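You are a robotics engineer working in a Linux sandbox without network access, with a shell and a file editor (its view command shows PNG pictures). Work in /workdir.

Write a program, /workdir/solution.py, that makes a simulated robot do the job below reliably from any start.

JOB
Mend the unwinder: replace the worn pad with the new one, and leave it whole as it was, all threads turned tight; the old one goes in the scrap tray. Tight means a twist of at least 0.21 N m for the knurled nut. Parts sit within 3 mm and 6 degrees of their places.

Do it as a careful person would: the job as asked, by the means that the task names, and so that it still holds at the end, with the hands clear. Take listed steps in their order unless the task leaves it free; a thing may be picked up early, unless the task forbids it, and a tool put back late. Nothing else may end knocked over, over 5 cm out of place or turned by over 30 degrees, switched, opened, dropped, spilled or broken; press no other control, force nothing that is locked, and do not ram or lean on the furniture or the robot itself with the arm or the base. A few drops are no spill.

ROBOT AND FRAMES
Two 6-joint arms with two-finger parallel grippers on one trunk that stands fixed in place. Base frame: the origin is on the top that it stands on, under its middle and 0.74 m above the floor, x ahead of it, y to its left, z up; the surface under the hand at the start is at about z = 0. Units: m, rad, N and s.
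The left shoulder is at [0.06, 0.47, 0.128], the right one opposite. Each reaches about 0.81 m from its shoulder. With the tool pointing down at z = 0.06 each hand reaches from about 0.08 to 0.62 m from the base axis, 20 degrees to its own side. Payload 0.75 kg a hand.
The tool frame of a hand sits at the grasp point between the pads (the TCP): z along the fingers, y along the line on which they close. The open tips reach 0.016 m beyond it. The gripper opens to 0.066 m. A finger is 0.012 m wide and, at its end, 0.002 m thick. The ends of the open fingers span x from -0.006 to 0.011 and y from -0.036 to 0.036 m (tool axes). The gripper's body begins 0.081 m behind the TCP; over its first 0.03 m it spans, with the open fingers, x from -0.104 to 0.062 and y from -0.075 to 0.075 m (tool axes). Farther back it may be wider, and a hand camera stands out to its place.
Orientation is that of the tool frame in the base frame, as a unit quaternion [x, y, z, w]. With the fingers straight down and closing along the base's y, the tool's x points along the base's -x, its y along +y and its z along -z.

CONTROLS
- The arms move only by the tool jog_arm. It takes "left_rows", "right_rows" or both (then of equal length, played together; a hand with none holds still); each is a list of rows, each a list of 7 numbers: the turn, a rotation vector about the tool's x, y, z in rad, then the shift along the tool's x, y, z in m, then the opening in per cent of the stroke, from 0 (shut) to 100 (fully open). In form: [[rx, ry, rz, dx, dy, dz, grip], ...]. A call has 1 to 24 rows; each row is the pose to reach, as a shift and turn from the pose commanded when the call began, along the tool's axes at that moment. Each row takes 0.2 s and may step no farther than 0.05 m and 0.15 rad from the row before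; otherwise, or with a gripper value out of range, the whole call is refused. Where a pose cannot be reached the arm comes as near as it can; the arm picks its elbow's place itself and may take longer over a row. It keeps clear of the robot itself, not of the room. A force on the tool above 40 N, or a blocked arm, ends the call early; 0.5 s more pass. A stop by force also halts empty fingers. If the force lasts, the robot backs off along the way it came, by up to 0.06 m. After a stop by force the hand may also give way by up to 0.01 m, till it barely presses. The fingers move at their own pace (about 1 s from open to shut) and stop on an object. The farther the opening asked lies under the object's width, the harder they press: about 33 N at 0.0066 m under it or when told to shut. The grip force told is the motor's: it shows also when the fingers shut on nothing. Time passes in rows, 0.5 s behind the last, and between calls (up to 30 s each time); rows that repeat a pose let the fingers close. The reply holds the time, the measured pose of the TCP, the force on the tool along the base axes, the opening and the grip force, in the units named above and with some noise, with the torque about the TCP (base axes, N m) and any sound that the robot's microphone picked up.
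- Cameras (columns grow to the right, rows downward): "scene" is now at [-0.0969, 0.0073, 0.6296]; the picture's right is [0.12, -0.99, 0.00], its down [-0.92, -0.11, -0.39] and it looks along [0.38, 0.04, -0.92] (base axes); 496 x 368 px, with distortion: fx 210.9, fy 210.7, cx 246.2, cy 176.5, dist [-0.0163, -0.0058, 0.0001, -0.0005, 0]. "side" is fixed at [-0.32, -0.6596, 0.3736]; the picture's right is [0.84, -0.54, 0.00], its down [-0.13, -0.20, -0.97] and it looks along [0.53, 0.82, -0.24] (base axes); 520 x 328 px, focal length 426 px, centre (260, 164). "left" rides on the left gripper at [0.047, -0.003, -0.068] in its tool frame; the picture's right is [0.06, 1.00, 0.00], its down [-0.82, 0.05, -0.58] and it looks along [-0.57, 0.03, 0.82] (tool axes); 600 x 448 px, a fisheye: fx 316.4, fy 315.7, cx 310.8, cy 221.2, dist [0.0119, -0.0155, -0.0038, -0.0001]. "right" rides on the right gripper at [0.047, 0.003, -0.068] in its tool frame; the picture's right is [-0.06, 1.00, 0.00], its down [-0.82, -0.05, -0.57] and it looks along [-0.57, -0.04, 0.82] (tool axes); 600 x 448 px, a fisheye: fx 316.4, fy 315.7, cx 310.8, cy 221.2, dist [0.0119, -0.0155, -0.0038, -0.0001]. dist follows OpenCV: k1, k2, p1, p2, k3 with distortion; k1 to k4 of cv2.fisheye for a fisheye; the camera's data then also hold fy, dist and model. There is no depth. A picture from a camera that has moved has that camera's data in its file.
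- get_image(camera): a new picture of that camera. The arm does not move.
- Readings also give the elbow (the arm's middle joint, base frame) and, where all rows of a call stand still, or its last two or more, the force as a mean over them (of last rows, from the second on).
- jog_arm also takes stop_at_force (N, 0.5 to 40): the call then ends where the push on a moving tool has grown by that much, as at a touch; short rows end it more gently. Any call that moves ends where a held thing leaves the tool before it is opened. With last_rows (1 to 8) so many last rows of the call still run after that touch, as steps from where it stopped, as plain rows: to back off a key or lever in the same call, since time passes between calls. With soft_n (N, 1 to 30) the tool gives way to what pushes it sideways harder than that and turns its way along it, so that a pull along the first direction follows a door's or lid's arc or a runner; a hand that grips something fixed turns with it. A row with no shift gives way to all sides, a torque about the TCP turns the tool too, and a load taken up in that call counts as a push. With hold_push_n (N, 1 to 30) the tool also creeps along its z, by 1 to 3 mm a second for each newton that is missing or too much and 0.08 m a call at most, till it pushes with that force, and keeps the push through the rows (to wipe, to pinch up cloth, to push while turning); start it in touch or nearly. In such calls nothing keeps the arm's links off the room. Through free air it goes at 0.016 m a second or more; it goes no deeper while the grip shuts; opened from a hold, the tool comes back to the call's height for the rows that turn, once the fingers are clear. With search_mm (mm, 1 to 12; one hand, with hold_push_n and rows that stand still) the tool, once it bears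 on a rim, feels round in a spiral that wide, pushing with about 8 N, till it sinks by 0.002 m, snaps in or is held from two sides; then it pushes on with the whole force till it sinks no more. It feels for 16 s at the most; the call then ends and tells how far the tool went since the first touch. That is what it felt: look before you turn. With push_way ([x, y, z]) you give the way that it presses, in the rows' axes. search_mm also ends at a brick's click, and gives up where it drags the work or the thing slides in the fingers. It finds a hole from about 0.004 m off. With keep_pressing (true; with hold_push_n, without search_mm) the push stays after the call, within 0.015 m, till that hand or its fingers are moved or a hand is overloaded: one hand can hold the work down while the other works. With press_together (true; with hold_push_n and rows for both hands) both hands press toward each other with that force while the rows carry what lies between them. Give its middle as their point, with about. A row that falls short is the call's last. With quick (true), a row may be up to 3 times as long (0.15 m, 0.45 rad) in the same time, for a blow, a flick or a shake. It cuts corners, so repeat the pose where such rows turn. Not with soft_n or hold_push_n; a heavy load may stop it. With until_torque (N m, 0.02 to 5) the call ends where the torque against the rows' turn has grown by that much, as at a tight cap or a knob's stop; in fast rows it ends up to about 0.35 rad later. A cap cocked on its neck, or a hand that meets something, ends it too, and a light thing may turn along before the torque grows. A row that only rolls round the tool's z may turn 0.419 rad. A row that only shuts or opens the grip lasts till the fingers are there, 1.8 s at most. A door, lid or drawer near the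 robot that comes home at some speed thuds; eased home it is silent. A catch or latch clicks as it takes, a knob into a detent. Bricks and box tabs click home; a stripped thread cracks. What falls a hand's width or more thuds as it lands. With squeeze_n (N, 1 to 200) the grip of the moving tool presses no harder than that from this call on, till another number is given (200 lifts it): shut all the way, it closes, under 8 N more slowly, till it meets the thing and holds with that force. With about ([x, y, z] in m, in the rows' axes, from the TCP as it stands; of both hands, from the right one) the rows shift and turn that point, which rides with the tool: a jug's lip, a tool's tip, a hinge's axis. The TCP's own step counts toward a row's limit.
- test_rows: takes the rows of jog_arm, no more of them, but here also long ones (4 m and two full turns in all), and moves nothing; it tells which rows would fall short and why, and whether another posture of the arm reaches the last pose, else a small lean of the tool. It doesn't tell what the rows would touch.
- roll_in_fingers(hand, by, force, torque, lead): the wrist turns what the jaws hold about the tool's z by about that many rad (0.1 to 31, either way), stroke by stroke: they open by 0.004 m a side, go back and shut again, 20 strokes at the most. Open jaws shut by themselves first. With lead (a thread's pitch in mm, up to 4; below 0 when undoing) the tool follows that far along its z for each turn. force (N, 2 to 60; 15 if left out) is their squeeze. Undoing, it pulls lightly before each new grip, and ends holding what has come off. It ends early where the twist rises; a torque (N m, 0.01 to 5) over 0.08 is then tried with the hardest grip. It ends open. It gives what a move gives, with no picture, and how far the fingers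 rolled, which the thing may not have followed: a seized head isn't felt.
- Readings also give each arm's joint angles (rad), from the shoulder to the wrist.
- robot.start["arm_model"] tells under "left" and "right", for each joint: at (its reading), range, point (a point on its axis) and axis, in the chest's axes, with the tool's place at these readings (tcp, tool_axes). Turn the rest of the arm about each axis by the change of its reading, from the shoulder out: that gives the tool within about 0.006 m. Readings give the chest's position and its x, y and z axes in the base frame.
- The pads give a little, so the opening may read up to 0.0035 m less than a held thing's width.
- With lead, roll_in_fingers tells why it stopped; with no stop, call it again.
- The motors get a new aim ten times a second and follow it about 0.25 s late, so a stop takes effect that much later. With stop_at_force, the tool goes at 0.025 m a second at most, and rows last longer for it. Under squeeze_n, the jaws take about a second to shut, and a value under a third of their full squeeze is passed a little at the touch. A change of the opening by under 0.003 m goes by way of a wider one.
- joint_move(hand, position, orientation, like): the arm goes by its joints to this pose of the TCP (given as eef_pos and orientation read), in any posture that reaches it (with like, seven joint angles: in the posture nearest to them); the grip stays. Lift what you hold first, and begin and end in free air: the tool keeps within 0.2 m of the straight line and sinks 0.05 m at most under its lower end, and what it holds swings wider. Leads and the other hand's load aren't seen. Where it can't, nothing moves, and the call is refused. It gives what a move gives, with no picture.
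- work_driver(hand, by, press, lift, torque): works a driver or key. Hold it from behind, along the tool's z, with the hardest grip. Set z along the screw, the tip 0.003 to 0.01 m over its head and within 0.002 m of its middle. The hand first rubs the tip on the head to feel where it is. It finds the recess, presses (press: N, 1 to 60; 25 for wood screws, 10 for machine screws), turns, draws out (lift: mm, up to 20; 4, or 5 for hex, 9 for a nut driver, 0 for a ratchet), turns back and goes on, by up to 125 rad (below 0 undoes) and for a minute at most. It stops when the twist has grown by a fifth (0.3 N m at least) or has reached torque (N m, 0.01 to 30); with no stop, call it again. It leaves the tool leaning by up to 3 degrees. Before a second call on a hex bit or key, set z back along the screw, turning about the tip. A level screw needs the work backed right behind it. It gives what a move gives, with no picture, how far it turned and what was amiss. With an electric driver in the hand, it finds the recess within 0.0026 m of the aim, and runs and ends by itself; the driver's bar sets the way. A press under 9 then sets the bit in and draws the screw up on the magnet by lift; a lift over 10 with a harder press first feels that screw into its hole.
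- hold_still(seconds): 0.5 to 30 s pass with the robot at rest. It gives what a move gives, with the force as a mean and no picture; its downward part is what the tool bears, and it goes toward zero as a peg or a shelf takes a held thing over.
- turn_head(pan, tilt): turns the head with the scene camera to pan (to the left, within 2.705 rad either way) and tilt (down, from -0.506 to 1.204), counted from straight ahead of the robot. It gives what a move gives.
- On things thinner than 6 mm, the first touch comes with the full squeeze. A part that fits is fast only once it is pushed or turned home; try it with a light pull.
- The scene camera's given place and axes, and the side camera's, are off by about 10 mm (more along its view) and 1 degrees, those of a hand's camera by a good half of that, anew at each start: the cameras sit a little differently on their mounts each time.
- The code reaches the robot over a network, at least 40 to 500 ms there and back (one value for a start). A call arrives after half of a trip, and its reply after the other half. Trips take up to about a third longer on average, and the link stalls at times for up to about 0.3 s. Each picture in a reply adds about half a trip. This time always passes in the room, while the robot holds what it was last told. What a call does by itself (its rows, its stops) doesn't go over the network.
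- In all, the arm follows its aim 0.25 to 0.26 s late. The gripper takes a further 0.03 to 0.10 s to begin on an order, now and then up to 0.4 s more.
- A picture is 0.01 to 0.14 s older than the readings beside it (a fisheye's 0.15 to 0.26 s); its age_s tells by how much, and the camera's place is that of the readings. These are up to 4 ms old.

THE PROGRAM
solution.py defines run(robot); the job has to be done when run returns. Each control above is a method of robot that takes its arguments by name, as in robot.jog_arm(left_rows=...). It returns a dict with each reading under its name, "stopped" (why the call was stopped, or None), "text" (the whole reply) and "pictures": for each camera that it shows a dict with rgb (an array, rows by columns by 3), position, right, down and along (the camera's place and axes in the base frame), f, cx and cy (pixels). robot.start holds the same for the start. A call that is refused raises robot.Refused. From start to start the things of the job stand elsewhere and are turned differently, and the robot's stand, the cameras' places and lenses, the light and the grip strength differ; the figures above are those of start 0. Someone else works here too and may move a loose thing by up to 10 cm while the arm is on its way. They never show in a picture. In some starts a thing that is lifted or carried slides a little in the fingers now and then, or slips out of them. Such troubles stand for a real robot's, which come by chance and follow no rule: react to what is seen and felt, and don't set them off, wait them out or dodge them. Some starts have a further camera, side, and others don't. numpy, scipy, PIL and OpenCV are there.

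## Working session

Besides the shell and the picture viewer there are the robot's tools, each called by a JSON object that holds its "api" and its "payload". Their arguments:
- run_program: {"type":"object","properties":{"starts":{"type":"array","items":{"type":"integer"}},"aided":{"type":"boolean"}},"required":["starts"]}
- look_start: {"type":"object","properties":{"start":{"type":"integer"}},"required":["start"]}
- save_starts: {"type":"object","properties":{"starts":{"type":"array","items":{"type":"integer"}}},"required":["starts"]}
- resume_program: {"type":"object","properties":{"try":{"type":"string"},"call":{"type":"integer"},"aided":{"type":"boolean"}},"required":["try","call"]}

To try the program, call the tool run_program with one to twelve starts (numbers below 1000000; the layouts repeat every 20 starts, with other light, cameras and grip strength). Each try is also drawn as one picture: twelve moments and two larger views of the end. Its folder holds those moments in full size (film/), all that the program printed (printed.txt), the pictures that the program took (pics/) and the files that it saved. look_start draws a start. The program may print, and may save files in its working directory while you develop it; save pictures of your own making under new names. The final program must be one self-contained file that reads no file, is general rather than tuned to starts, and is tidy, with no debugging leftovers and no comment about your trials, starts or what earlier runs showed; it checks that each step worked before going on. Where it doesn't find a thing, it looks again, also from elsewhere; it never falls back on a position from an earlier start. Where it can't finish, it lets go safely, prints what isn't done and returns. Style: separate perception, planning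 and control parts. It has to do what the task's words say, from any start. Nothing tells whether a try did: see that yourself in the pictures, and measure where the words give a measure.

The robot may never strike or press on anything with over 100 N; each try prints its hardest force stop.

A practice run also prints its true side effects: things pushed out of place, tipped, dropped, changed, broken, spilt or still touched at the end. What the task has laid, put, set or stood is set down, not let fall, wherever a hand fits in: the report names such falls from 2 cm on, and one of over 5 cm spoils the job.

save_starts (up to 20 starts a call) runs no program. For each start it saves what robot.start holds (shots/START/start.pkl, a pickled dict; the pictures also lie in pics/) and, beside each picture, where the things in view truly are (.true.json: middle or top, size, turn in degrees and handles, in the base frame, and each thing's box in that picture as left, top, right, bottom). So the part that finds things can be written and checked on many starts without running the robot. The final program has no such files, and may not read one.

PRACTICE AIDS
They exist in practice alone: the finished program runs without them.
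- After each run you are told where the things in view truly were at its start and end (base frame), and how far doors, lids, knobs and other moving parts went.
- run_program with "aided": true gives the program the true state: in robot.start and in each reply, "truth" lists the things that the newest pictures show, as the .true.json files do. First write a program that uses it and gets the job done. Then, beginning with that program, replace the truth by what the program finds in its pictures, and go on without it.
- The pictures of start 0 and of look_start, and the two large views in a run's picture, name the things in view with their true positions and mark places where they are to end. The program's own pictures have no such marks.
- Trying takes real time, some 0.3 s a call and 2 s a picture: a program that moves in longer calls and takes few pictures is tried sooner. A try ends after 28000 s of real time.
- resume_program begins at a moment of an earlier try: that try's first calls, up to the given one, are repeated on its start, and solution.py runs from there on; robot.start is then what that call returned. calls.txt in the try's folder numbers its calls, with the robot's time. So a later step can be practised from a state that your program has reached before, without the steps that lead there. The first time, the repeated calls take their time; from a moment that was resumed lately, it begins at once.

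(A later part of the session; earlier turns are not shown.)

```bash
cd /workdir; cat src/30_planning.py src/40_control.py
```

```text
# ============================================================== planning

PITCHES = (-0.55, 0.92)  # beyond these the gripper's body comes too near the table


def grip_pose(part, pose, axes):
    """The tool's pose, with the given axes, for gripping a part that has the given pose."""
    tip = transform(pose, part.hold * UP)
    if lean(pose) > 0.7:
        tip = transform(pose, np.mean(part.solid.cylinders[-1][1:]) * UP) + 0.005 * axes[:, 2]
    return make_pose(tip - axes @ part.fingertip, axes)


def spindle_grip(part, position, yaw):
    return grip_pose(part, make_pose(position), tool_axes(yaw, part.pitch))


def hover_pose(grip):
    """From here the hand's camera sees what lies at the grip."""
    return grip @ make_pose([0, 0, -0.08])


def carrying_pose(world, part, position, yaw):
    """The tool's pose that has the held part resting on the position, as upright as the tool's pitch allows."""
    tool = inverse(world.locals[part.name])
    tool = make_pose(axes=turn(-tool_yaw(tool) * UP)) @ tool
    pitch = np.arctan2(tool[0, 2], -tool[2, 2])
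    return part.resting_pose(position, yaw, pitch - np.clip(pitch, *PITCHES)) @ tool


def is_well_held(world, part):
    """Whether the held part lies in the fingers nearly as it was meant to."""
    tool = inverse(world.locals[part.name])
    slant = abs(np.pi - lean(tool) - part.pitch)
    if part is NUT:  # it has to turn true with the wrist
        return slant < 0.1 and np.linalg.norm(transform(tool, part.fingertip)[:2]) < 0.003
    return slant < 0.2


def rest_pose(kinematics):
    return make_pose(kinematics.shoulder * [1, 1, 0] + [0.16, 0, 0.32], tool_axes(0))


def open_width(part):
    return min(part.width + 0.018, FULL_OPENING)


def release_width(part):
    return min(part.width + 0.011, FULL_OPENING)


def at_height(pose, height):
    return raised(pose, height - pose[2, 3])


def along(poses, step=0.02):
    """Poses at short steps on the straight lines through the given ones."""
    return [between(start, end, share) for start, end in zip(poses, poses[1:])
            for share in np.linspace(0, 1, int(max(gap(start, end)[0], 0.1 * gap(start, end)[1]) / step) + 2)]


class Planner:
    """Chooses hands, grips, parking places and routes."""

    LEAST_ELBOW = 0.6  # a straighter arm is hard to steer

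    def __init__(self, world, table):
        self.world, self.table = world, table

    def outward(self, hand, position):
        return bearing(self.world.kinematics[hand].shoulder, position)

    def hands_by_reach(self, position):
        """Both hands, the nearer first; the left wins a near tie."""
        return sorted(HANDS, key=lambda hand: np.linalg.norm(self.world.kinematics[hand].shoulder - position)
                      + 0.04 * HANDS.index(hand))

    def reaches(self, hand, poses):
        angles = None
        for pose in poses:
            angles = self.world.kinematics[hand].solve(pose, angles)
            if angles is None or angles[2] < self.LEAST_ELBOW or angles[4] < 0.15:
                return False
        return True

    def clearance(self, hand, poses, opening, ignoring=()):
        """The least room left round the gripper and its load in these poses; below 0 it is too tight."""
        middles, radii = Fingers(opening).balls()
        for name in self.world.children(hand):
            rim = transform(self.world.locals[name], ring_samples([0, 0], self.world.shapes[name].radius, 0.002, 24)[0])
            middles, radii = np.vstack([middles, rim]), np.r_[radii, np.full(len(rim), 0.002)]
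        points, radii = np.vstack([transform(pose, middles) for pose in poses]), np.tile(radii, len(poses))
        heights = TopView.look_up(self.table.heights, points)
        room = np.minimum(np.where(heights > 0, (points[:, 2] - heights) / self.table.SLOPE, np.inf), MAST.distance(points))
        for kinematics in self.world.kinematics.values():
            room = np.minimum(room, TURRET.distance(points - kinematics.shoulder * [1, 1, 0]))
        for name in set(self.world.resting()) - set(ignoring):
            room = np.minimum(room, self.world.shapes[name].distance(transform(inverse(self.world.pose(name)), points)))
        if other(hand) not in ignoring:
            beside = transform(self.world.pose(other(hand)), self.world.shapes[other(hand)].balls()[0])
            room = np.minimum(room, cKDTree(beside).query(points, distance_upper_bound=0.06)[0] - 0.012)
        return np.min(room - radii)

    def route(self, hand, goal, detours=(0, 0.08, 0.16)):
        """Poses that lead to the goal, or None: to a clear level, across it, and on to the goal.

        A detour bends the way across toward the arm's shoulder.
        """
        start, opening = self.world.pose(hand), self.world.shapes[hand].opening
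        wanted = min(0.012, self.clearance(hand, [start, goal], opening)) - 0.002
        usual, middle = max(start[2, 3], goal[2, 3]), between(start, goal, 0.5)
        levels = sorted([usual, *np.arange(0.07, 0.34, 0.015)], key=lambda level: abs(level - usual))
        for detour in detours:
            bend = shifted(middle, -detour * heading(self.outward(hand, middle[:3, 3])))
            for level in levels:
                lifted, bent, above = (at_height(pose, level) for pose in (start, bend, goal))
                for poses in ([[lifted, bent, above], [lifted, bent], [bent, above]] if detour else [[lifted, above]]):
                    if (self.clearance(hand, along([start, *poses, goal]), opening) >= wanted
                            and self.reaches(hand, along([*poses, goal], 0.1))):
                        return [*poses, goal]
        return None

    def watch_pose(self, hand):
        """From here the hand's camera sees the whole spindle, out of the other hand's way."""
        spindle = self.world.position("unwinder")
        yaw = self.outward(hand, spindle)
        return make_pose(spindle - 0.155 * heading(yaw) + 0.16 * UP, tool_axes(yaw, 0.75))

    def overlook_poses(self, hand, position):
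        """Poses from which the hand's camera sees the table round a position."""
        yaws = self.outward(hand, position) + np.array([0, 0.7, -0.7, 1.5, -1.5])
        poses = [make_pose(position * [1, 1, 0] - 0.09 * heading(yaw) + 0.17 * UP, tool_axes(yaw, 0.1)) for yaw in yaws]
        return [pose for pose in poses if self.reaches(hand, [pose]) and self.clearance(hand, [pose], FULL_OPENING) > 0]

    def grip_choices(self, hand, part):
        """Axes of the tool for gripping a loose part, the most natural first.

        A fallen part is gripped at a pitch from which it can be turned toward upright.
        """
        pose = self.world.pose(part.name)
        tilt, toward = lean(pose), bearing([0, 0], pose[:2, 2])
        if tilt > 0.7 and part.solid.radius > part.width / 2:
            raise Failure(f"the {part.name} lies so that the fingers cannot get at its hub")
        if 0.12 < tilt < 3.0:
            return [tool_axes(toward + back, share * np.clip(part.pitch - tilt * np.cos(back), *PITCHES))
                    for share in (1, 0.6, 0) for back in (0, np.pi)]
        yaws = self.outward(hand, pose[:3, 3]) + np.array(sorted(np.arange(-15, 16) * 0.1, key=abs))
        return [tool_axes(yaw, part.pitch if tilt < 1 else PITCHES[0]) for yaw in yaws]

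    def grip_axes(self, hand, part):
        """The first choice with ample room, or else the one with the most, or None."""
        best, most = None, -0.002
        for axes in self.grip_choices(hand, part):
            grip = grip_pose(part, self.world.pose(part.name), axes)
            poses = [hover_pose(grip), *(raised(grip, height) for height in (0.07, 0.04, 0.02, 0.01, 0.0))]
            room = min(self.clearance(hand, poses, open_width(part), [part.name, other(hand)]), 0.006)
            if room > most + 0.0005 and self.reaches(hand, poses[::5]):
                best, most = axes, room
            if most == 0.006:
                break
        return best

    def choose_grip(self, part, target):
        """The hand and the tool's axes for taking a loose part to the tray, the unwinder or a free place."""
        for hand in self.hands_by_reach(self.world.position("tray" if target == "tray" else part.name)):
            axes = self.grip_axes(hand, part)
            if axes is not None and (target != "unwinder" or self.spindle_yaw(hand, part) is not None):
                return hand, axes
        raise Mishap(f"no hand can get at the {part.name}")

    def spindle_yaw(self, hand, part):
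        """The tool's yaw for moving a part along the spindle, or None."""
        position = self.world.position("unwinder") + part.seat * UP
        yaws = self.outward(hand, position) + np.array([0, 0.25, -0.25, 0.5, -0.5])
        ends = [raised(spindle_grip(part, position, yaws[0]), height) for height in (0, SPINDLE_TOP + 0.02 - part.seat)]
        if not self.reaches(hand, ends):
            return None
        ignoring = [*assembly(self.world), other(hand)]
        room = [min(self.clearance(hand, [spindle_grip(part, position, yaw)], open_width(part), ignoring), 0.006) for yaw in yaws]
        return yaws[np.argmax(room)]

    def tray_place(self, hand, part):
        """A place in the tray and a yaw of the tool that leave room round the gripper."""
        tray = self.world.pose("tray")
        outward = self.outward(hand, tray[:3, 3])
        lengthwise = outward + 0.5 * wrapped(2 * (bearing([0, 0], tray[:2, 0]) - outward))  # for the opening fingers
        best, most = None, -0.004
        for yaw in lengthwise + np.array([0, 0.2, -0.2, 0.4, -0.4, 0.6, -0.6]):
            for shift in ((0, 0), *((x, y) for x in (0, 0.008, -0.008) for y in (0.008, -0.008, 0.016, -0.016))):
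                place = transform(tray, [*shift, TRAY.wall])
                pose = carrying_pose(self.world, part, place, yaw)
                room = min(self.clearance(hand, [pose], release_width(part), ["tray"]),
                           self.clearance(hand, [pose], release_width(part)) + 0.002, 0.002)
                if room > most + 0.0005 and self.reaches(hand, [pose]):
                    best, most = (place, yaw), room
                if most == 0.002:
                    return best
        if best is None:
            raise Mishap(f"the {hand} hand cannot get into the tray")
        return best

    def parking_place(self, hand, part):
        """A bare place near the spindle where the held part can be set down and gripped again, and the tool's yaw."""
        world, radius = self.world, part.solid.radius
        places = np.dstack([TopView.PLACES, np.zeros(self.table.room.shape)])[::4, ::4]
        places = places[self.table.room[::4, ::4] > max(radius + 0.02, 0.045)]
        for name in set(world.children(None)) & set(PARTS):
            apart = 0.13 if name == NEW_PAD.name else radius + world.shapes[name].radius + 0.04
            places = places[np.linalg.norm(places - world.position(name), axis=1) > apart]
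        reach = np.linalg.norm(places[:, :2] - world.kinematics[hand].shoulder[:2], axis=1)
        cost = np.linalg.norm(places - world.position("unwinder"), axis=1) + 4 * np.maximum(np.abs(reach - 0.34) - 0.1, 0)
        cost += 2 * np.maximum(0.12 - places[:, 0], 0)  # beside the mast there is little room
        askew = (0,) if is_well_held(world, part) and not part.pitch else (0, 1.0, -1.0, 1.6, -1.6)
        for place in places[np.argsort(cost)][:400]:
            for yaw in self.outward(hand, place) + np.array(askew):
                poses = [raised(carrying_pose(world, part, place, yaw), height) for height in (0.15, 0.1, 0.06, 0.03, 0.0)]
                if (self.clearance(hand, poses, open_width(part)) > 0.012 and self.reaches(hand, poses[2::2])
                        and self.route(hand, poses[3], detours=[0])):
                    return place, yaw
        raise Mishap(f"there is no free place for the {part.name}")


# =============================================================== control

ROW_TIME, MOST_ROWS = 0.2, 24
MOUNTS = {hand: make_pose([0.047, -0.0028 * side, -0.0685],
                          [[0.0597 * side, -0.8167, -0.5739], [0.9982, 0.049 * side, 0.0341 * side], [0, -0.5749, 0.8182]])
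          for hand, side in zip(HANDS, (1, -1))}


class Rig:
    """The robot's calls, with every reading passed on to the world model."""

    def __init__(self, robot):
        self.robot, self.reading = robot, dict(robot.start)
        chest = make_pose(self.reading["chest position"], np.transpose(self.reading["chest axes"]))
        self.kinematics = {hand: Kinematics(self.reading["arm_model"][hand], chest) for hand in HANDS}
        self.world = World(self.kinematics, {hand: self.angles(hand) for hand in HANDS})
        for hand in HANDS:
            self.world.put(World.CAMERAS[hand], hand, MOUNTS[hand], 0.006, 0.0055)
            self.world.read_arm(hand, self.angles(hand), self.opening(hand))
        self.arms = {hand: Arm(self, hand) for hand in HANDS}

    def angles(self, hand):
        return np.array(self.reading[f"{hand}_joint angles"])[self.kinematics[hand].joints]

    def opening(self, hand):
        return self.reading[f"{hand}_opening"]

    def call(self, control, moving, **arguments):
        """Makes a call that moves the given hand (or none)."""
        try:
            reply = getattr(self.robot, control)(**arguments)
        except self.robot.Refused as refusal:
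            raise Failure(f"the robot refused {control}: {refusal}") from refusal
        self.reading.update(reply)
        for hand in HANDS:
            if hand == moving or np.abs(self.angles(hand) - self.world.angles[hand]).max() > 0.0025:
                self.world.read_arm(hand, self.angles(hand), self.opening(hand))
        return reply

    def picture(self, camera):
        if camera in HANDS:
            self.world.new_picture(camera)
        return Picture(self.robot.get_image(camera=camera)["pictures"][camera])


class Arm:
    """Moves one hand to true poses.

    A joint only starts to move once its aim has crossed a dead band of friction,
    so each aim leads its joint by that band in the direction of travel.  Small
    errors are taken out by the wrist, whose joints stick least.
    """

    DEAD_BAND = np.array([0.0065, 0.011, 0.008, 0.004, 0.002, 0.005])
    JOINT_SETS = ([3, 4, 5], [2, 3, 4, 5], [0, 3, 4, 5], [0, 2, 3, 4, 5], [0, 1, 2, 3, 4, 5])

    def __init__(self, rig, hand):
        self.rig, self.hand, self.world = rig, hand, rig.world
        self.kinematics = rig.kinematics[hand]
        self.lead = np.zeros(6)
        self.width = FULL_OPENING  # as asked of the fingers

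    @property
    def pose(self):
        return self.world.pose(self.hand)

    @property
    def angles(self):
        return self.world.angles[self.hand]

    @property
    def twist(self):
        """How far the wrist is rolled from its middle, anticlockwise seen from above."""
        return self.kinematics.senses[1] * self.angles[5]

    @property
    def opening(self):
        return self.rig.opening(self.hand)

    @property
    def torque(self):
        """The twist that the wrist's motor gives, clockwise seen from above."""
        return self.rig.reading[f"{self.hand}_moment"][2]

    @property
    def bears(self):
        """Whether the hand presses down on something by more than the joints' friction could feign."""
        return self.rig.reading[f"{self.hand}_wrist_force"][2] > 8

    def holds(self, part):
        return self.width < part.width and abs(self.opening - part.width) < 0.005

    def route(self, goals, speed):
        """Joint readings, one set for each row, along straight lines through the goals."""
        offsets = self.world.offsets[self.hand]
        start, angles, path = self.pose, self.angles + offsets, []
        for goal in goals:
            distance, angle = gap(start, goal)
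            count = int(np.ceil(max(distance, 0.33 * angle) / (speed * ROW_TIME) + 1e-6))
            for share in np.arange(1, count + 1) / count:
                angles = self.kinematics.solve(between(start, goal, share), angles)
                if angles is None:
                    raise Mishap(f"the {self.hand} hand cannot reach {np.round(goal[:3, 3], 3)}")
                path.append(angles - offsets)
            start = goal
        return path

    def move(self, *goals, speed=0.17, touching=False):
        """Goes through the goals; touching tells that something may hold the hand back."""
        path, count = self.route(goals, speed), MOST_ROWS - 3
        for first in range(0, len(path), count):
            self._play(path[first:first + count], first + count >= len(path), touching)

    def settle(self, goal, point=(0, 0, 0), sideways=0.0007, upward=0.0015, tries=6):
        """Corrects a nearly reached goal in free air, above all at a point of the tool."""
        allowed = np.array([0.025, 0.025, 0.04, sideways, sideways, upward])
        owed = np.zeros(6)  # what was asked of joints that stuck
        if np.greater(gap(self.pose, goal), [0.015, 0.06]).any():
            self.move(goal, speed=0.04)
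        for _ in range(tries):
            start = self.angles
            pose, twists = self.kinematics.forward(start + self.world.offsets[self.hand])
            here = transform(pose, point)
            error = np.r_[turn_vector(goal[:3, :3] @ pose[:3, :3].T), transform(goal, point) - here] / allowed
            if np.abs(error).max() < 1:
                return
            slopes = np.vstack([twists[:3], twists[3:] + np.cross(twists[:3].T, here).T]) / allowed[:, None]
            for joints in self.JOINT_SETS:
                step = np.zeros(6)
                step[joints] = 0.8 * np.linalg.lstsq(slopes[:, joints], error, rcond=None)[0]
                if np.abs(error - slopes @ step / 0.8).max() < 0.8:
                    break
            step += np.clip(0.6 * owed, -0.004, 0.004) * (owed * step > 0)
            step /= max(1.0, np.abs(step).max() / 0.04)
            self._play([start + step], True, False)
            owed = step * (np.abs(self.angles - start) < 0.25 * np.abs(step))

    def _play(self, path, rest, touching):
        start = self.angles
        place, lead, aims = start, self.lead, []
        for angles in path:
            going = np.abs(angles - place) > 0.0007
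            lead = np.where(going, np.sign(angles - place) * self.DEAD_BAND, lead)
            place = np.where(going, angles, place)
            aims.append(place + lead)
        slack = lead * rest * (place != start)  # taken back at the end, or the joints would creep on
        if rest:
            aims += [aims[-1], aims[-1], aims[-1] - slack]
        origin = inverse(self.kinematics.forward(start + self.lead)[0])
        steps = [origin @ self.kinematics.forward(aim)[0] for aim in aims]
        stopped = self._jog([[*turn_vector(step[:3, :3]), *step[:3, 3]] for step in steps])
        self.lead = np.zeros(6) if stopped else aims[-1] - self.angles
        if stopped:
            raise Mishap(f"the {self.hand} hand was stopped ({stopped})")
        if rest and not touching:
            slid = np.clip(np.abs(self.angles - start) / 0.02, 0, 1) * (place != start)
            self.lead += slid * (lead - slack - self.lead)

    def _jog(self, rows, **options):
        """Plays rows; gives the reason if they were not played to their end."""
        rows = [[float(value) for value in (*row, 100 * self.width / FULL_OPENING)] for row in rows]
        reply = self.rig.call("jog_arm", self.hand, **{f"{self.hand}_rows": rows}, **options)
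        return reply["stopped"] or ("out of reach" if "out of reach" in reply["text"] else None)

    def open_to(self, width):
        start, self.width = self.angles, width
        self._jog(np.zeros((3, 6)))
        self.lead = self.lead - (self.angles - start)

    def roll(self, by, step=0.41, **until):
        """Turns the wrist alone, anticlockwise seen from above; tells whether an until_torque ended that early."""
        count = max(int(np.ceil(abs(by) / step)), 1)
        for first in range(0, count, MOST_ROWS - 1):
            start, angles = self.angles, by / count * np.arange(1, min(count - first + 1, MOST_ROWS))
            stopped = self._jog([[0, 0, -angle, 0, 0, 0] for angle in (*angles, angles[-1])], **until)
            asked = np.r_[np.zeros(5), self.kinematics.senses[1] * angles[-1]]
            self.lead = np.zeros(6) if stopped else self.lead + asked - (self.angles - start)
            if stopped and "torque grew" in stopped:
                return True
            if stopped:
                raise Mishap(f"the {self.hand} wrist was stopped ({stopped})")
        return False
```

```bash
cd /workdir; cat src/50_job.py
```

```text
# =============================================================== the job

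THREAD_PITCH = 0.00125
STROKE = 5.4  # of the wrist, when it turns the nut
TIGHT, AIMED_TWIST = 0.21, 0.35
CLEAR_HEIGHT = SPINDLE_TOP + 0.018  # for fingertips and loads that pass over the spindle


class Job:
    """The steps of the repair; each checks its own result."""

    def __init__(self, robot):
        self.rig = Rig(robot)
        self.world, self.arms = self.rig.world, self.rig.arms
        self.plan = None

    # ---- looking

    def scene_picture(self, pan=None):
        """Takes a picture with the scene camera, after turning the head if a pan is given."""
        if pan is not None:
            self.rig.call("turn_head", None, pan=pan, tilt=1.15)
        picture = self.rig.picture("scene")
        if pan is not None:
            self.world.put("scene camera", None, picture.told_pose, 0.017, 0.01)
        return picture

    def look(self, hand):
        """Takes a picture with a hand's camera and brings the hand's pose in line with the unwinder."""
        picture = self.rig.picture(hand)
        self.world.fit(picture, hand, assembly(self.world), 0.6)
        return picture

    def survey(self):
        """Calibrates the hands' cameras and finds the unwinder, the tray, the new pad and the free table."""
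        for hand, arm in self.arms.items():
            arm.move(rest_pose(arm.kinematics))
            for width in (0.02, FULL_OPENING):
                arm.open_to(width)
                self.world.fit(self.rig.picture(hand), hand, [hand])
        for pan in (0.0, 0.15, -0.15, 0.4, -0.4):
            picture = self.scene_picture(pan)
            if find_unwinder(self.world, picture, "scene"):
                break
        else:
            raise Failure("the unwinder was not found")
        find_tray(self.world, picture, "scene")
        find_standing(self.world, picture, "scene", NEW_PAD)
        self.plan = Planner(self.world, Table(self.world, picture))
        for hand in HANDS:
            for height in (0.06, 0.1, 0.03):
                self.travel(hand, raised(self.plan.watch_pose(hand), height))
                if find_unwinder(self.world, self.rig.picture(hand), hand):
                    break
            else:
                raise Failure(f"the {hand} hand's camera does not find the unwinder")
            self.watch(hand)
            self.look(hand)
        self.plan.table = Table(self.world, picture)
        self.plan.table.update(self.scene_picture())
        for name in {"tray", NEW_PAD.name} - set(self.world.locals):
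            self.search(name, self.world.position("unwinder"))

    def search(self, name, near):
        """Finds the tray or a loose part, looking from more and more sides."""
        def found(camera, within):
            picture = self.rig.picture(camera)
            if name == "tray":
                return find_tray(self.world, picture, camera)
            return find_standing(self.world, picture, camera, PARTS[name], near, within)

        self.world.forget(name)
        idle = [hand for hand in self.plan.hands_by_reach(near) if not self.world.children(hand)]
        for hands, within in ((idle[:1], 0.16), (idle, 0.7)):
            for hand in hands:
                for pose in self.plan.overlook_poses(hand, near)[:3]:
                    self.make_way(hand, near)
                    self.travel(hand, pose)
                    if found(hand, within):
                        return
            self.withdraw(idle)
            if found("scene", within):
                return
        raise Failure(f"the {name} was not found")

    def follow(self, part):
        """Checks that the part is still held and finds it anew, at the spindle with both hands' cameras."""
        hand = self.world.parents[part.name]
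        if not self.arms[hand].holds(part):
            raise Mishap(f"the {part.name} has left the fingers")
        at_spindle = self.off_axis(part) < 0.03
        found = find_held(self.world, self.look(hand) if at_spindle else self.rig.picture(hand), part)
        if at_spindle:
            found |= self.world.fit(self.look(other(hand)), other(hand), [part.name], 0.5) >= 0.5
        if not found:
            raise Mishap(f"the {part.name} is not seen in the fingers")

    def height_of(self, part):
        return self.world.position(part.name)[2]

    def off_axis(self, part):
        return np.linalg.norm((self.world.position(part.name) - self.world.position("unwinder"))[:2])

    def is_seated(self, part, camera):
        found = find_on_spindle(self.world, self.look(camera), camera, part, part.seat)
        return found and abs(self.height_of(part) - part.seat) < 0.002 and lean(self.world.pose(part.name)) < 0.07

    def in_tray(self, part):
        local = transform(inverse(self.world.pose("tray")), self.world.position(part.name))
        return np.all(np.abs(local[:2]) < np.array(TRAY.slab[1:4:2]) - part.solid.radius + 0.004)

    # ---- moving

    def travel(self, hand, goal):
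        route = self.plan.route(hand, goal)
        if route is None:
            raise Mishap(f"the {hand} hand has no clear way to {np.round(goal[:3, 3], 3)}")
        self.arms[hand].move(*route)

    def watch(self, hand):
        pose = self.plan.watch_pose(hand)
        if gap(self.arms[hand].pose, pose)[0] > 0.02:
            if self.arms[hand].opening < 0.06:
                self.arms[hand].open_to(FULL_OPENING)
            self.travel(hand, pose)

    def make_way(self, hand, position):
        """Takes the other hand away from a place where this one is to work."""
        if np.linalg.norm((self.arms[other(hand)].pose[:3, 3] - position)[:2]) < 0.22:
            self.withdraw([other(hand)])

    def withdraw(self, hands=HANDS):
        for hand in hands:
            rest = rest_pose(self.arms[hand].kinematics)
            if gap(self.arms[hand].pose, rest)[0] > 0.03:
                self.travel(hand, rest)

    def rise(self, hand, height):
        """Lifts the fingertips straight up to a height."""
        arm = self.arms[hand]
        if arm.pose[2, 3] - Fingers.REACH < height - 0.004:
            arm.move(at_height(arm.pose, height + Fingers.REACH), speed=0.06)

    def on_axis(self, part, height, yaw, offset=(0, 0, 0)):
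        return carrying_pose(self.world, part, self.world.position("unwinder") + offset + height * UP, yaw)

    # ---- gripping

    def reach_round(self, hand, part, yaw, find):
        """Brings the open fingers down round a part from just above it; find looks for it anew."""
        arm = self.arms[hand]
        above = part.solid.height - part.hold + 0.008

        def grip():
            return grip_pose(part, self.world.position(part.name), yaw)

        arm.move(raised(grip(), above + 0.006), speed=0.07)
        find()
        arm.settle(raised(grip(), above), part.fingertip, 0.0012, 0.003, tries=3)
        arm.move(raised(grip(), 0.002), speed=0.03)
        find()
        arm.settle(grip(), part.fingertip, 0.001)

    def close_on(self, hand, part, squeeze=200):
        arm = self.arms[hand]
        arm.open_to(0, squeeze_n=squeeze)
        if not -0.0045 < arm.opening - part.width < 0.0015:
            raise Mishap(f"the fingers did not close on the {part.name}")

    def attach(self, hand, part):
        """From here on the part is taken to move with the hand, midway between the fingers."""
        local = inverse(self.world.pose(hand)) @ self.world.pose(part.name)
        local[1, 3] = 0
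        self.world.put(part.name, hand, local, [0.02, 0.02, 0], 0.0012)

    def pick_up(self, part, target):
        """Lifts a loose part with a hand that also reaches the target."""
        position = self.world.position(part.name)
        hand, yaw = self.plan.choose_grip(part, target)
        self.make_way(hand, position)
        self.arms[hand].open_to(open_width(part))
        self.travel(hand, hover_pose(grip_pose(part, position, yaw)))
        picture = self.rig.picture(hand)
        found = find_standing(self.world, picture, hand, part, position, 0.04) or find_again(self.world, picture, hand, part.name)
        if not found or np.linalg.norm(self.world.position(part.name) - position) > 0.025:
            raise Mishap(f"the {part.name} is not where it was")

        def find():
            if not find_again(self.world, self.rig.picture(hand), hand, part.name):
                raise Mishap(f"the {part.name} is no longer under the hand")

        self.reach_round(hand, part, self.plan.grip_yaw(hand, part) or yaw, find)
        self.close_on(hand, part)
        self.attach(hand, part)
        self.arms[hand].move(raised(self.arms[hand].pose, 0.025), speed=0.04)
        self.follow(part)

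    def reach_for_top(self, hand, part):
        """Puts the open fingers round the topmost part on the spindle."""
        yaw = self.plan.spindle_yaw(hand, part)
        if yaw is None:
            raise Failure(f"the {hand} hand cannot reach the spindle")
        self.watch(other(hand))
        self.arms[hand].open_to(open_width(part))
        grip = grip_pose(part, self.world.position(part.name), yaw)
        self.travel(hand, at_height(grip, CLEAR_HEIGHT + 0.01 + Fingers.REACH))
        self.look(hand)
        self.reach_round(hand, part, yaw, partial(self.look, hand))

    def draw_off(self, part, target):
        """Takes the topmost part off the spindle with the hand that is nearer to the target."""
        hand = self.plan.hands_by_reach(self.world.position(target))[0]
        self.reach_for_top(hand, part)
        if part is NUT:
            self.unscrew(hand)
        else:
            self.close_on(hand, part)
            self.attach(hand, part)
        self.lift_clear(part)

    def lift_clear(self, part):
        arm = self.arms[self.world.parents[part.name]]
        for _ in range(3):
            arm.move(self.on_axis(part, CLEAR_HEIGHT, tool_yaw(arm.pose)), speed=0.03, touching=True)
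            self.follow(part)
            if self.height_of(part) > SPINDLE_TOP + 0.009:
                return
        raise Mishap(f"the {part.name} does not come clear of the spindle")

    # ---- setting down

    def lower_onto(self, part, position, yaw):
        """Lowers the held part until it bears on what is at the position."""
        arm = self.arms[self.world.parents[part.name]]
        for depth in (0.001, 0.003, 0.005):
            arm.move(carrying_pose(self.world, part, position - depth * UP, yaw), speed=0.02, touching=True)
            if self.height_of(part) < position[2] + 0.0006 or arm.bears:
                break
        if self.height_of(part) > position[2] + 0.009:
            raise Mishap(f"the {part.name} cannot be lowered all the way")

    def set_down(self, part, position, yaw):
        """Stands the held part at a position just under it, and lets go."""
        hand = self.world.parents[part.name]
        arm = self.arms[hand]
        arm.move(carrying_pose(self.world, part, position + 0.012 * UP, yaw), speed=0.05)
        self.lower_onto(part, position, yaw)
        place = self.world.position(part.name) * [1, 1, 0] + position[2] * UP
        arm.open_to(release_width(part))
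        stand(self.world, part.name, place, 0.003)
        self.rise(hand, 0.06)
        if not find_again(self.world, self.rig.picture(hand), hand, part.name):
            raise Mishap(f"the {part.name} does not stand where it was set down")

    def park(self, part):
        hand = self.world.parents[part.name]
        self.plan.table.update(self.scene_picture())
        place = self.plan.parking_place(hand, part)
        yaw = self.plan.outward(hand, place)
        self.travel(hand, carrying_pose(self.world, part, place + 0.04 * UP, yaw))
        self.follow(part)
        self.set_down(part, place, yaw)

    def scrap(self, part):
        hand = self.world.parents[part.name]

        def hover(back, height):
            place, yaw = self.plan.tray_place(hand, part)
            self.travel(hand, carrying_pose(self.world, part, place - back * heading(yaw) + height * UP, yaw))
            return self.rig.picture(hand)

        find_tray(self.world, self.scene_picture(), "scene")
        picture = hover(0.04, 0.11)
        if not (find_tray(self.world, picture, hand) or find_again(self.world, picture, hand, "tray", 0.35)):
            self.withdraw([hand])
            self.search("tray", self.world.position("tray"))
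            raise Mishap("the tray is not where it was")
        if not find_again(self.world, hover(0.0, 0.045), hand, "tray", 0.3):
            raise Mishap("the tray is no longer under the hand")
        self.follow(part)
        self.set_down(part, *self.plan.tray_place(hand, part))

    def start_on_spindle(self, part):
        """Brings the held part's bore over the end that it goes on, and a little way down."""
        hand = self.world.parents[part.name]
        arm, yaw = self.arms[hand], self.plan.spindle_yaw(hand, part)
        self.watch(other(hand))
        self.travel(hand, self.on_axis(part, CLEAR_HEIGHT + 0.005, yaw))
        self.follow(part)
        arm.move(self.on_axis(part, SPINDLE_TOP + 0.01, yaw), speed=0.04)
        if part.entry < SPINDLE_TOP:
            arm.settle(self.on_axis(part, SPINDLE_TOP + 0.008, yaw), part.fingertip, 0.003, 0.004)
            arm.move(self.on_axis(part, part.entry + 0.01, yaw), speed=0.04)
        offset = -0.0005 * heading(self.plan.outward(hand, self.world.position("unwinder")))  # a sinking hand strays outward
        for _ in range(8):
            bore = self.world.locals[part.name][:3, 3]
            arm.settle(self.on_axis(part, part.entry + 0.005, yaw, offset), bore, 0.0015, 0.002)
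            self.follow(part)
            arm.settle(self.on_axis(part, part.entry + 0.004, yaw, offset), bore, 0.0006, 0.002)
            arm.move(self.on_axis(part, part.entry - 0.006, yaw, offset), speed=0.02, touching=True)
            self.follow(part)
            if self.height_of(part) < part.entry - 0.0022 and self.off_axis(part) < 0.0025:
                return
            miss = (self.world.position(part.name) - self.world.position("unwinder")) * [1, 1, 0]
            offset = 0.7 * offset - 0.0007 * miss / max(np.linalg.norm(miss), 0.002)
            arm.move(self.on_axis(part, part.entry + 0.006, yaw, offset), speed=0.03, touching=True)
        raise Mishap(f"the {part.name} does not go on the spindle")

    def slide_home(self, part):
        """Carries a part down the spindle to its seat and lets go."""
        hand = self.world.parents[part.name]
        arm, yaw = self.arms[hand], self.plan.spindle_yaw(hand, part)
        drop = self.height_of(part) - part.seat - 0.006
        for height in np.linspace(self.height_of(part), part.seat + 0.006, int(drop / 0.032) + 2)[1:]:
            arm.move(self.on_axis(part, height, yaw), speed=0.03, touching=True)
            self.follow(part)
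            if self.height_of(part) > height + 0.012:
                raise Mishap(f"the {part.name} sticks on the spindle")
        self.lower_onto(part, self.world.position("unwinder") + part.seat * UP, yaw)
        arm.open_to(release_width(part))
        seat(self.world, part)
        self.rise(hand, CLEAR_HEIGHT + 0.005)
        if not self.is_seated(part, other(hand)):
            raise Mishap(f"the {part.name} does not sit in its place")

    # ---- the nut

    def wind_to(self, hand, twist):
        """Turns the open hand round the nut to a twist of its wrist."""
        arm = self.arms[hand]
        arm.roll(twist - arm.twist)
        arm.settle(grip_pose(NUT, self.world.position(NUT.name), tool_yaw(arm.pose)), NUT.fingertip, 0.001, 0.002, tries=4)

    def release_nut(self, hand, turned):
        """Lets go of the nut and measures its height on the thread."""
        expected = self.height_of(NUT) + THREAD_PITCH * turned / (2 * np.pi)
        self.arms[hand].open_to(release_width(NUT))
        self.world.put(NUT.name, "unwinder", make_pose(max(expected, NUT.seat) * UP), 0.003, [0.0003, 0.0003, 0.001])
        self.world.fit(self.look(other(hand)), other(hand), [NUT.name])

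    def comes_along(self, hand):
        """Pulls lightly at what the hand grips, and tells whether it follows."""
        arm = self.arms[hand]
        start = arm.pose
        arm.move(raised(start, 0.008), speed=0.02, touching=True)
        if arm.pose[2, 3] > start[2, 3] + 0.003:
            return True
        arm.move(raised(arm.pose, -0.001), speed=0.02, touching=True)
        return False

    def unscrew(self, hand):
        """Turns the nut off its thread, and ends holding it."""
        arm = self.arms[hand]
        for _ in range(16):
            self.wind_to(hand, -STROKE / 2)
            self.close_on(hand, NUT)
            local = inverse(arm.pose) @ self.world.pose(NUT.name)
            if arm.roll(STROKE):
                raise Mishap("the nut does not turn")
            if self.height_of(NUT) > SPINDLE_TOP - 0.0075 and self.comes_along(hand):
                self.world.put(NUT.name, hand, local, [0.02, 0.02, 0], 0.0012)
                arm.move(self.on_axis(NUT, SPINDLE_TOP + 0.008, tool_yaw(arm.pose)), speed=0.03, touching=True)
                arm.roll(-arm.twist)
                return
            self.release_nut(hand, STROKE)
        raise Failure("the nut does not come off")

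    def start_thread(self, hand):
        """Turns the held nut until its thread takes, and lets go."""
        arm = self.arms[hand]
        for _ in range(4):
            arm.roll(-STROKE / 2 - arm.twist, step=0.2, until_torque=0.2)
            if not self.comes_along(hand):
                self.follow(NUT)
                self.release_nut(hand, 0)
                return
            arm.move(self.on_axis(NUT, SPINDLE_TOP - 0.003, tool_yaw(arm.pose)), speed=0.02, touching=True)
            arm.roll(STROKE / 2 - arm.twist)
            arm.move(self.on_axis(NUT, SPINDLE_TOP - 0.008, tool_yaw(arm.pose)), speed=0.02, touching=True)
        raise Mishap("the nut does not take the thread")

    def run_down(self, hand):
        """Turns the nut down to its seat with a light grip, which would slip before the thread came to harm."""
        arm, stalls = self.arms[hand], 0
        for _ in range(18):
            height = self.height_of(NUT)
            self.wind_to(hand, STROKE / 2)
            self.close_on(hand, NUT, squeeze=8)
            stopped = arm.roll(-STROKE, until_torque=0.12)
            self.release_nut(hand, arm.twist - STROKE / 2)
            stalls = stalls + 1 if stopped or self.height_of(NUT) > height - 0.0004 else 0
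            if stalls and self.height_of(NUT) < NUT.seat + 0.001:
                return
            if stalls == 3:
                break
        raise Mishap("the nut binds above its seat")

    def tighten(self, hand):
        """Turns the nut on in small steps, reading the twist beyond the wrist's own friction."""
        arm = self.arms[hand]

        def step(angle):
            arm.roll(-angle)
            return arm.torque

        self.wind_to(hand, STROKE / 2)
        friction = max(np.mean([step(0.03) for _ in range(4)][1:]), 0.05)
        self.close_on(hand, NUT)
        twists, best = [0.1, 0.1], 0.0
        while best < AIMED_TWIST and arm.twist > -STROKE / 2 and np.sum(np.greater(twists, 0.15)) < 20:
            twists.append(step(0.03 if max(twists[-2:]) > 0.06 else 0.12) - friction)
            best = max(best, np.mean(twists[-3:]))
        self.release_nut(hand, 0)
        if best < 1.2 * TIGHT or not self.is_seated(NUT, other(hand)):
            raise Mishap("the nut is not tight on its seat")
        print(f"The nut is tight, at about {best:.2f} N m.")
        self.wind_to(hand, 0)
        self.rise(hand, CLEAR_HEIGHT + 0.005)

    # ---- the steps, from wherever their part now is

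    def place_of(self, part):
        parent = self.world.parents[part.name]
        return "hand" if parent in HANDS else "spindle" if parent else "loose"

    def take_off(self, part):
        if self.place_of(part) == "spindle":
            self.draw_off(part, "unwinder")
        if self.place_of(part) == "hand":
            self.park(part)

    def throw_out(self, part):
        if self.place_of(part) == "spindle":
            self.draw_off(part, "tray")
        elif self.place_of(part) == "loose" and not self.in_tray(part):
            self.pick_up(part, "tray")
        if self.place_of(part) == "hand":
            self.scrap(part)
        if not self.in_tray(part):
            raise Mishap(f"the {part.name} is not in the tray")

    def put_on(self, part):
        if self.place_of(part) == "spindle":
            if part is not NUT and abs(self.height_of(part) - part.seat) < 0.002:
                return
            self.draw_off(part, "unwinder")
        elif self.place_of(part) == "loose":
            self.pick_up(part, "unwinder")
        hand = self.world.parents[part.name]
        self.start_on_spindle(part)
        if part is NUT:
            self.start_thread(hand)
            self.run_down(hand)
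            self.tighten(hand)
        else:
            self.slide_home(part)

    def recover(self, part, regrip):
        """Frees the hands after a mishap and finds out where the part is."""
        world, place, near = self.world, self.place_of(part), self.world.position(part.name)
        if place == "hand" and self.arms[world.parents[part.name]].holds(part):
            if self.off_axis(part) < 0.01:
                self.lift_clear(part)
            if regrip:
                self.park(part)
            return
        world.forget(part.name)
        for hand, arm in self.arms.items():
            if arm.opening < min(part.width + 0.008, 0.06):
                arm.open_to(open_width(part))
            at_spindle = np.linalg.norm((arm.pose[:3, 3] - world.position("unwinder"))[:2]) < 0.06
            self.rise(hand, CLEAR_HEIGHT + 0.005 if at_spindle else 0.07)
            if abs(arm.twist) > 1.6:
                arm.roll(-arm.twist)
        if place != "loose" and np.linalg.norm((near - world.position("unwinder"))[:2]) < 0.03:
            for hand in HANDS:
                self.watch(hand)
                if any(find_on_spindle(world, self.look(hand), hand, part, height) for height in (part.seat, near[2])):
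                    return
        self.search(part.name, near)

    def carry_out(self, step, part):
        """Does a step, and tries it again after a mishap."""
        for attempt in range(7):
            try:
                if attempt:
                    self.recover(part, regrip=attempt % 2 == 0)
                return step(part)
            except Mishap as mishap:
                print(f"Trying again: {mishap}.")
        raise Failure(f"the {part.name} could not be brought to its place")

    def let_go(self):
        """Leaves the hands empty and clear, as far as that can be done."""
        for hand, arm in self.arms.items():
            with suppress(Failure):
                for name in self.world.children(hand):
                    if self.off_axis(PARTS[name]) < 0.01:
                        self.lift_clear(PARTS[name])
                    self.park(PARTS[name])
            with suppress(Failure):
                arm.open_to(FULL_OPENING)
                self.rise(hand, CLEAR_HEIGHT + 0.02)
                if self.plan:
                    self.withdraw([hand])


def run(robot):
    job = Job(robot)
    steps = [*((f"take off the {part.name}", job.take_off, part) for part in reversed(STACK)),
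             ("put the worn pad in the scrap tray", job.throw_out, WORN_PAD),
             *((f"put on the {part.name}", job.put_on, part) for part in (NEW_PAD, *STACK))]
    try:
        job.survey()
        while steps:
            job.carry_out(*steps[0][1:])
            steps.pop(0)
        job.withdraw()
        print("The unwinder is mended, and the worn pad is in the scrap tray.")
    except Failure as failure:
        job.let_go()
        print(f"Stopped: {failure}. Not done: {'; '.join(step[0] for step in steps) or 'take the hands away'}.")
```

```bash
cd /workdir; cat tools/shim.py; echo ------; cat tools/build.sh; echo ------; cat tools/ed.py; echo ------; cat tools/fake.py; echo -----; cat tools/ctx.py; echo ----; cat tools/steps.py; ls exp runs | head -100
```

```text
# ------------------------------------------------------------ development shim
import pickle as _pickle, copy as _copy, time as _time
_LOG = {'fits': [], 'pics': [], 'calls': []}
_out = open('trace.txt', 'w', buffering=1)
def trace(*a): print(*a, file=_out)
def mm(v): return np.round(np.asarray(v) * 1000, 1).tolist()
def deg(v): return np.round(np.degrees(v), 1).tolist()
_TRUTH = {}
_TN = {'nut': 'knurled nut', 'sleeve': 'spacer sleeve', 'flange': 'top flange', 'roll': 'sticker roll', 'platter': 'spool platter', 'worn pad': 'worn pad', 'new pad': 'new pad', 'tray': 'scrap tray'}
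def _truth(rep):
    _TRUTH.clear()
    for t in rep.get('truth', []): _TRUTH[t['name']] = t
def truth(n):
    t = _TRUTH.get(_TN.get(n, n)); return None if t is None else (mm(t['centre']), t['tilt']) + ((t['yaw'],) if n == 'nut' else ())
_call0 = Rig.call
def _call(self, control, moving, **a):
    rep = _call0(self, control, moving, **a); _truth(rep)
    _LOG['calls'].append((control, moving, a, {k: v for k, v in rep.items() if k not in ('pictures',)}))
    s = f"#{len(_LOG['calls']) + len(_LOG['pics'])} t={rep['t']} {control.replace('jog_arm', '')} {moving} " + ' '.join(str(len(v)) if k.endswith('rows') else f'{k}={v}' for k, v in a.items())
    if moving:
        P = self.world.pose(moving); s += f" at {mm(P[:3,3])} yaw {deg(tool_yaw(P))} lean {deg(np.pi - lean(P))} open {mm(self.opening(moving))} F {rep[moving + '_wrist_force']} Mz {rep[moving + '_moment'][2]}"
    if rep['stopped']: s += ' STOPPED ' + rep['stopped']
    known = ('left_', 'right_', 'chest', 'head', 't:', 'right joints', 'left joints', 'stopped', 'stops so far')
    extra = [l for l in rep['text'].split('\n') if not l.startswith(known)]
    trace(s, *extra); return rep
Rig.call = _call
def _picture(self, camera):
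    if camera in HANDS: self.world.new_picture(camera)
    rep = self.robot.get_image(camera=camera); _truth(rep); shot = rep['pictures'][camera]
    p = Picture(shot); p.index = len(_LOG['pics']); _LOG['pics'].append({**shot, 'rgb': cv2.imencode('.png', shot['rgb'])[1], 'camera': camera, 'truth': rep.get('truth')})
    trace(f"#{len(_LOG['calls']) + len(_LOG['pics'])} picture p{p.index} {camera}"); return p
Rig.picture = _picture
_fit0 = World.fit
def _snapshot(w):
    s = w.state(); return dict(state=s[:3] + (s[3].astype(np.float32),), angles=dict(w.angles), openings={h: w.shapes[h].opening for h in HANDS})
def _fit(self, picture, camera, names, *a, **k):
    before = _snapshot(self); cam = self.CAMERAS[camera]; rel0 = inverse(self.pose(cam)) @ self.pose(names[-1]); p0 = self.pose(names[-1])
    share = _fit0(self, picture, camera, names, *a, **k)
    rel1 = inverse(self.pose(cam)) @ self.pose(names[-1]); after = _snapshot(self); after['state'] = after['state'][:3] + (None,)
    _LOG['fits'].append(dict(pic=getattr(picture, 'index', None), camera=camera, names=list(names), before=before, after=after, share=share, a=a, k=k))
    d, r = gap(rel0, rel1); n = names[-1]; P = self.pose(n)
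    s = f"    f{len(_LOG['fits']) - 1} p{getattr(picture, 'index', None)} {camera} {names[0]}{'+' * (len(names) - 1)} share {share:.2f} moved {mm(d)} {deg(r)}"
    if len(names) == 1 and n in _TN: s += f" mid {mm(transform(P, [0, 0, 0.0125 if n == 'tray' else self.shapes[n].height / 2]))} tilt {deg(P[:2, 2])} true {truth(n)}"
    trace(s); return share
World.fit = _fit
def _wrap(name):
    f = getattr(Job, name)
    def g(self, *a, **k):
        trace('==', name, *[getattr(x, 'name', x if isinstance(x, str) else '') for x in a]); return f(self, *a, **k)
    setattr(Job, name, g)
if 'Job' in globals():
    for _n in ('survey', 'search', 'pick_up', 'draw_off', 'unscrew', 'park', 'scrap', 'start_on_spindle', 'slide_home', 'start_thread', 'run_down', 'recover', 'tighten', 'inspect'):
        if hasattr(Job, _n): _wrap(_n)
_init0 = Failure.__init__
def _finit(self, *a): trace('!!', type(self).__name__, *a); _init0(self, *a)
Failure.__init__ = _finit
_run0 = run
def run(robot):
    _LOG['start'] = {k: v for k, v in robot.start.items() if k != 'pictures'}; _truth(robot.start)
    try: _run0(robot)
    finally:
        _pickle.dump(_LOG, open('log.pkl', 'wb')); _out.flush()
------
#!/bin/bash
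# build.sh exp/e4.py | dev | final
cd /workdir
case $1 in
 final) cat src/*.py > solution.py;;
 dev) cat src/*.py $2 tools/shim.py > solution.py;;
 *) cat $(ls src/*.py | grep -v 50_) $1 tools/shim.py > solution.py;;
esac
python3 -c "import ast;ast.parse(open('solution.py').read())"
------
def sub(f,a,b,n=1):
    f='/workdir/'+f; s=open(f).read(); assert s.count(a)==n,(f,a,s.count(a)); open(f,'w').write(s.replace(a,b))
def span(f,a,b,new):
    f='/workdir/'+f; s=open(f).read(); assert s.count(a)==1,(a,s.count(a)); i=s.index(a); j=s.index(b,i+1) if b else len(s); open(f,'w').write(s[:i]+new+s[j:])
g,m,e,f,p,c,j=['src/'+n+'.py' for n in ('00_geometry','10_models','20_perception','25_finding','30_planning','40_control','50_job')]
------
# dry run of the planning with an ideal robot and no pictures: fake.py starts...
import sys; sys.path.insert(0,'/workdir/tools')
from dev import *
import time,traceback
def dry(i,verbose=False):
    st=pickle.load(open(f'/workdir/shots/{i}/start.pkl','rb')); rig=Rig(types.SimpleNamespace(start=st)); w=rig.world; p=Picture(st['pictures']['scene'])
    w.put('scene camera',None,p.told_pose,0.017,0.01); find_unwinder(w,p,'scene'); find_tray(w,p,'scene'); find_standing(w,p,'scene',NEW_PAD)
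    tb=Table(w,p); P=Planner(w,tb); out=[]; t0=time.time()
    def jump(h,pose,op=None): w.angles[h]=w.kinematics[h].solve(pose); w.shapes[h]=Fingers(op or w.shapes[h].opening)
    def go(h,pose,op=None):
        if op: w.shapes[h]=Fingers(op)
        r=P.route(h,pose); assert r,(h,mm(w.position(h)),mm(pose[:3,3]),w.children(h),out); out.append('*'*(not np.allclose(r[0][:2,3],w.position(h)[:2]) or not np.allclose(r[-2][:2,3],pose[:2,3]) or len(r)>3)); jump(h,pose); return r
    for h in HANDS: w.offsets[h]*=0; jump(h,rest_pose(w.kinematics[h]))
    for h in HANDS: go(h,raised(P.watch_pose(h),.06)); go(h,P.watch_pose(h))
    S=w.position('unwinder')
    for part in (*STACK[::-1],WORN_PAD):
        h=P.hands_by_reach(w.position('tray' if part is WORN_PAD else 'unwinder'))[0]; y=P.spindle_yaw(h,part); go(other(h),P.watch_pose(other(h)),.066)
        g=grip_pose(part,w.position(part.name),y); go(h,at_height(g,CLEAR_HEIGHT+.026),open_width(part))
        w.put(part.name,h,inverse(g)@w.pose(part.name),0,0); jump(h,carrying_pose(w,part,S+CLEAR_HEIGHT*UP,y),part.width)
        if part is WORN_PAD: pl,yy=P.tray_place(h,part); out.append(f"T{mm(pl-w.position('tray'))[:2]}{int(np.degrees(yy))}/{mm(P.clearance(h,[carrying_pose(w,part,pl,yy)],.065))}/{mm(P.clearance(h,[carrying_pose(w,part,pl,yy)],.065,['tray']))}"); go(h,carrying_pose(w,part,pl-.04*heading(yy)+.11*UP,yy))
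        else: pl=P.parking_place(h,part); yy=P.outward(h,pl)
        g=carrying_pose(w,part,pl+.04*UP,yy); go(h,g); stand(w,part.name,pl,.003); jump(h,at_height(g,.091))
        out.append(f"{h[0]}{np.round(pl[:2]*100).astype(int)}{int(np.degrees(y-P.outward(h,S))) or ''}")
    for part in (NEW_PAD,*STACK):
        pos=w.position(part.name); ch=[(h,P.grip_yaw(h,part)) for h in P.hands_by_reach(pos) if P.spindle_yaw(h,part) is not None]; h,y=next(c for c in ch if c[1] is not None)
        if np.linalg.norm((w.position(other(h))-pos)[:2])<.22: go(other(h),rest_pose(w.kinematics[other(h)]))
        g=grip_pose(part,pos,y); go(h,hover_pose(g),open_width(part)); out.append(f"{h[0]}{int(np.degrees(y-P.outward(h,pos)))}")
        w.put(part.name,h,inverse(g)@w.pose(part.name),0,0); jump(h,raised(g,.025),part.width); go(other(h),P.watch_pose(other(h)),.066)
        g=carrying_pose(w,part,S+(CLEAR_HEIGHT+.005)*UP,P.spindle_yaw(h,part)); go(h,g); seat(w,part); jump(h,at_height(g,CLEAR_HEIGHT+.021))
    for h in HANDS: go(h,rest_pose(w.kinematics[h]))
    print(i,*filter(None,out),round(time.time()-t0,1),flush=True)
for i in map(int,sys.argv[1:]):
    try: dry(i)
    except Exception as e: print(i,'FAIL',repr(e),traceback.extract_tb(e.__traceback__)[1].lineno)
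-----
# ctx.py run pattern before after : compact trace round each match (only accepted/last fit of a picture shown)
import sys,re
run,pat,b,a=sys.argv[1],sys.argv[2],int(sys.argv[3]),int(sys.argv[4]); only=int(sys.argv[5]) if len(sys.argv)>5 else None
L=[]; best={}
for l in open(f'/workdir/runs/{run}/trace.txt'):
    l=l.rstrip()
    if ' picture p' in l: continue
    m=re.match(r'\s+f\d+ (p\d+) (\w+) (.*?) share ([\d.]+)',l)
    if m:
        key=(m.group(1),m.group(3)); sh=float(m.group(4))
        if 'unwinder' in m.group(3) and sh>0.7: continue
        if key in best:
            i,s,n=best[key]; 
            if sh>s: L[i]=l+f' (of {n+1})'; best[key]=(i,sh,n+1)
            else: best[key]=(i,s,n+1)
            continue
        best[key]=(len(L),sh,1)
    L.append(l)
k=0
for i,l in enumerate(L):
    if re.search(pat,l):
        k+=1
        if only and k!=only: continue
        print('-----',run); print('\n'.join(re.sub(r'STOPPED.*?: ','STOP ',x).replace(', ',',')[:165] for x in L[max(0,i-b):i+a+1]))
----
# steps.py runs... : time and calls per step
import sys,re,glob
for run in sys.argv[1:]:
  for f in sorted(glob.glob(f'/workdir/runs/{run}*/trace.txt')):
    out=[]; t=0; cur=None; t0=0; pics=0
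    for l in open(f):
        m=re.match(r'#\d+ t=([\d.]+)',l)
        if m: t=float(m.group(1))
        if ' picture p' in l: pics+=1
        if l.startswith('=='):
            if cur: out.append(f'{cur}:{t-t0:.0f}/{pics}')
            w=l.split()[1:]; cur=w[0][:4]+'.'+(w[-1][:4] if len(w)>1 else ''); t0=t; pics=0
        if l.startswith('!!'): out.append('['+l[3:].strip()[:70]+']')
    out.append(f'{cur}:{t-t0:.0f}/{pics}')
    print(f.split('/')[-2],*out,'\n')
exp:
e1.py
e2.py
e3.py
e4.py
e5.py
e6.py
e7.py
keepout.py
lib0.py
x1.py

runs:
002_start9
003_start9
004_start0
004_start3
004_start4
005_start15
005_start4
006_start4
007_start4
008_start4
008_start9
009_start29
009_start4
010_start2
010_start3
010_start9
011_start0
011_start2
011_start3
011_start9
012_start14
012_start18
012_start21
012_start26
012_start3
012_start4
013_start10
013_start11
013_start12
013_start13
013_start16
013_start17
013_start19
013_start20
013_start35
013_start5
013_start7
013_start8
014_start8
```

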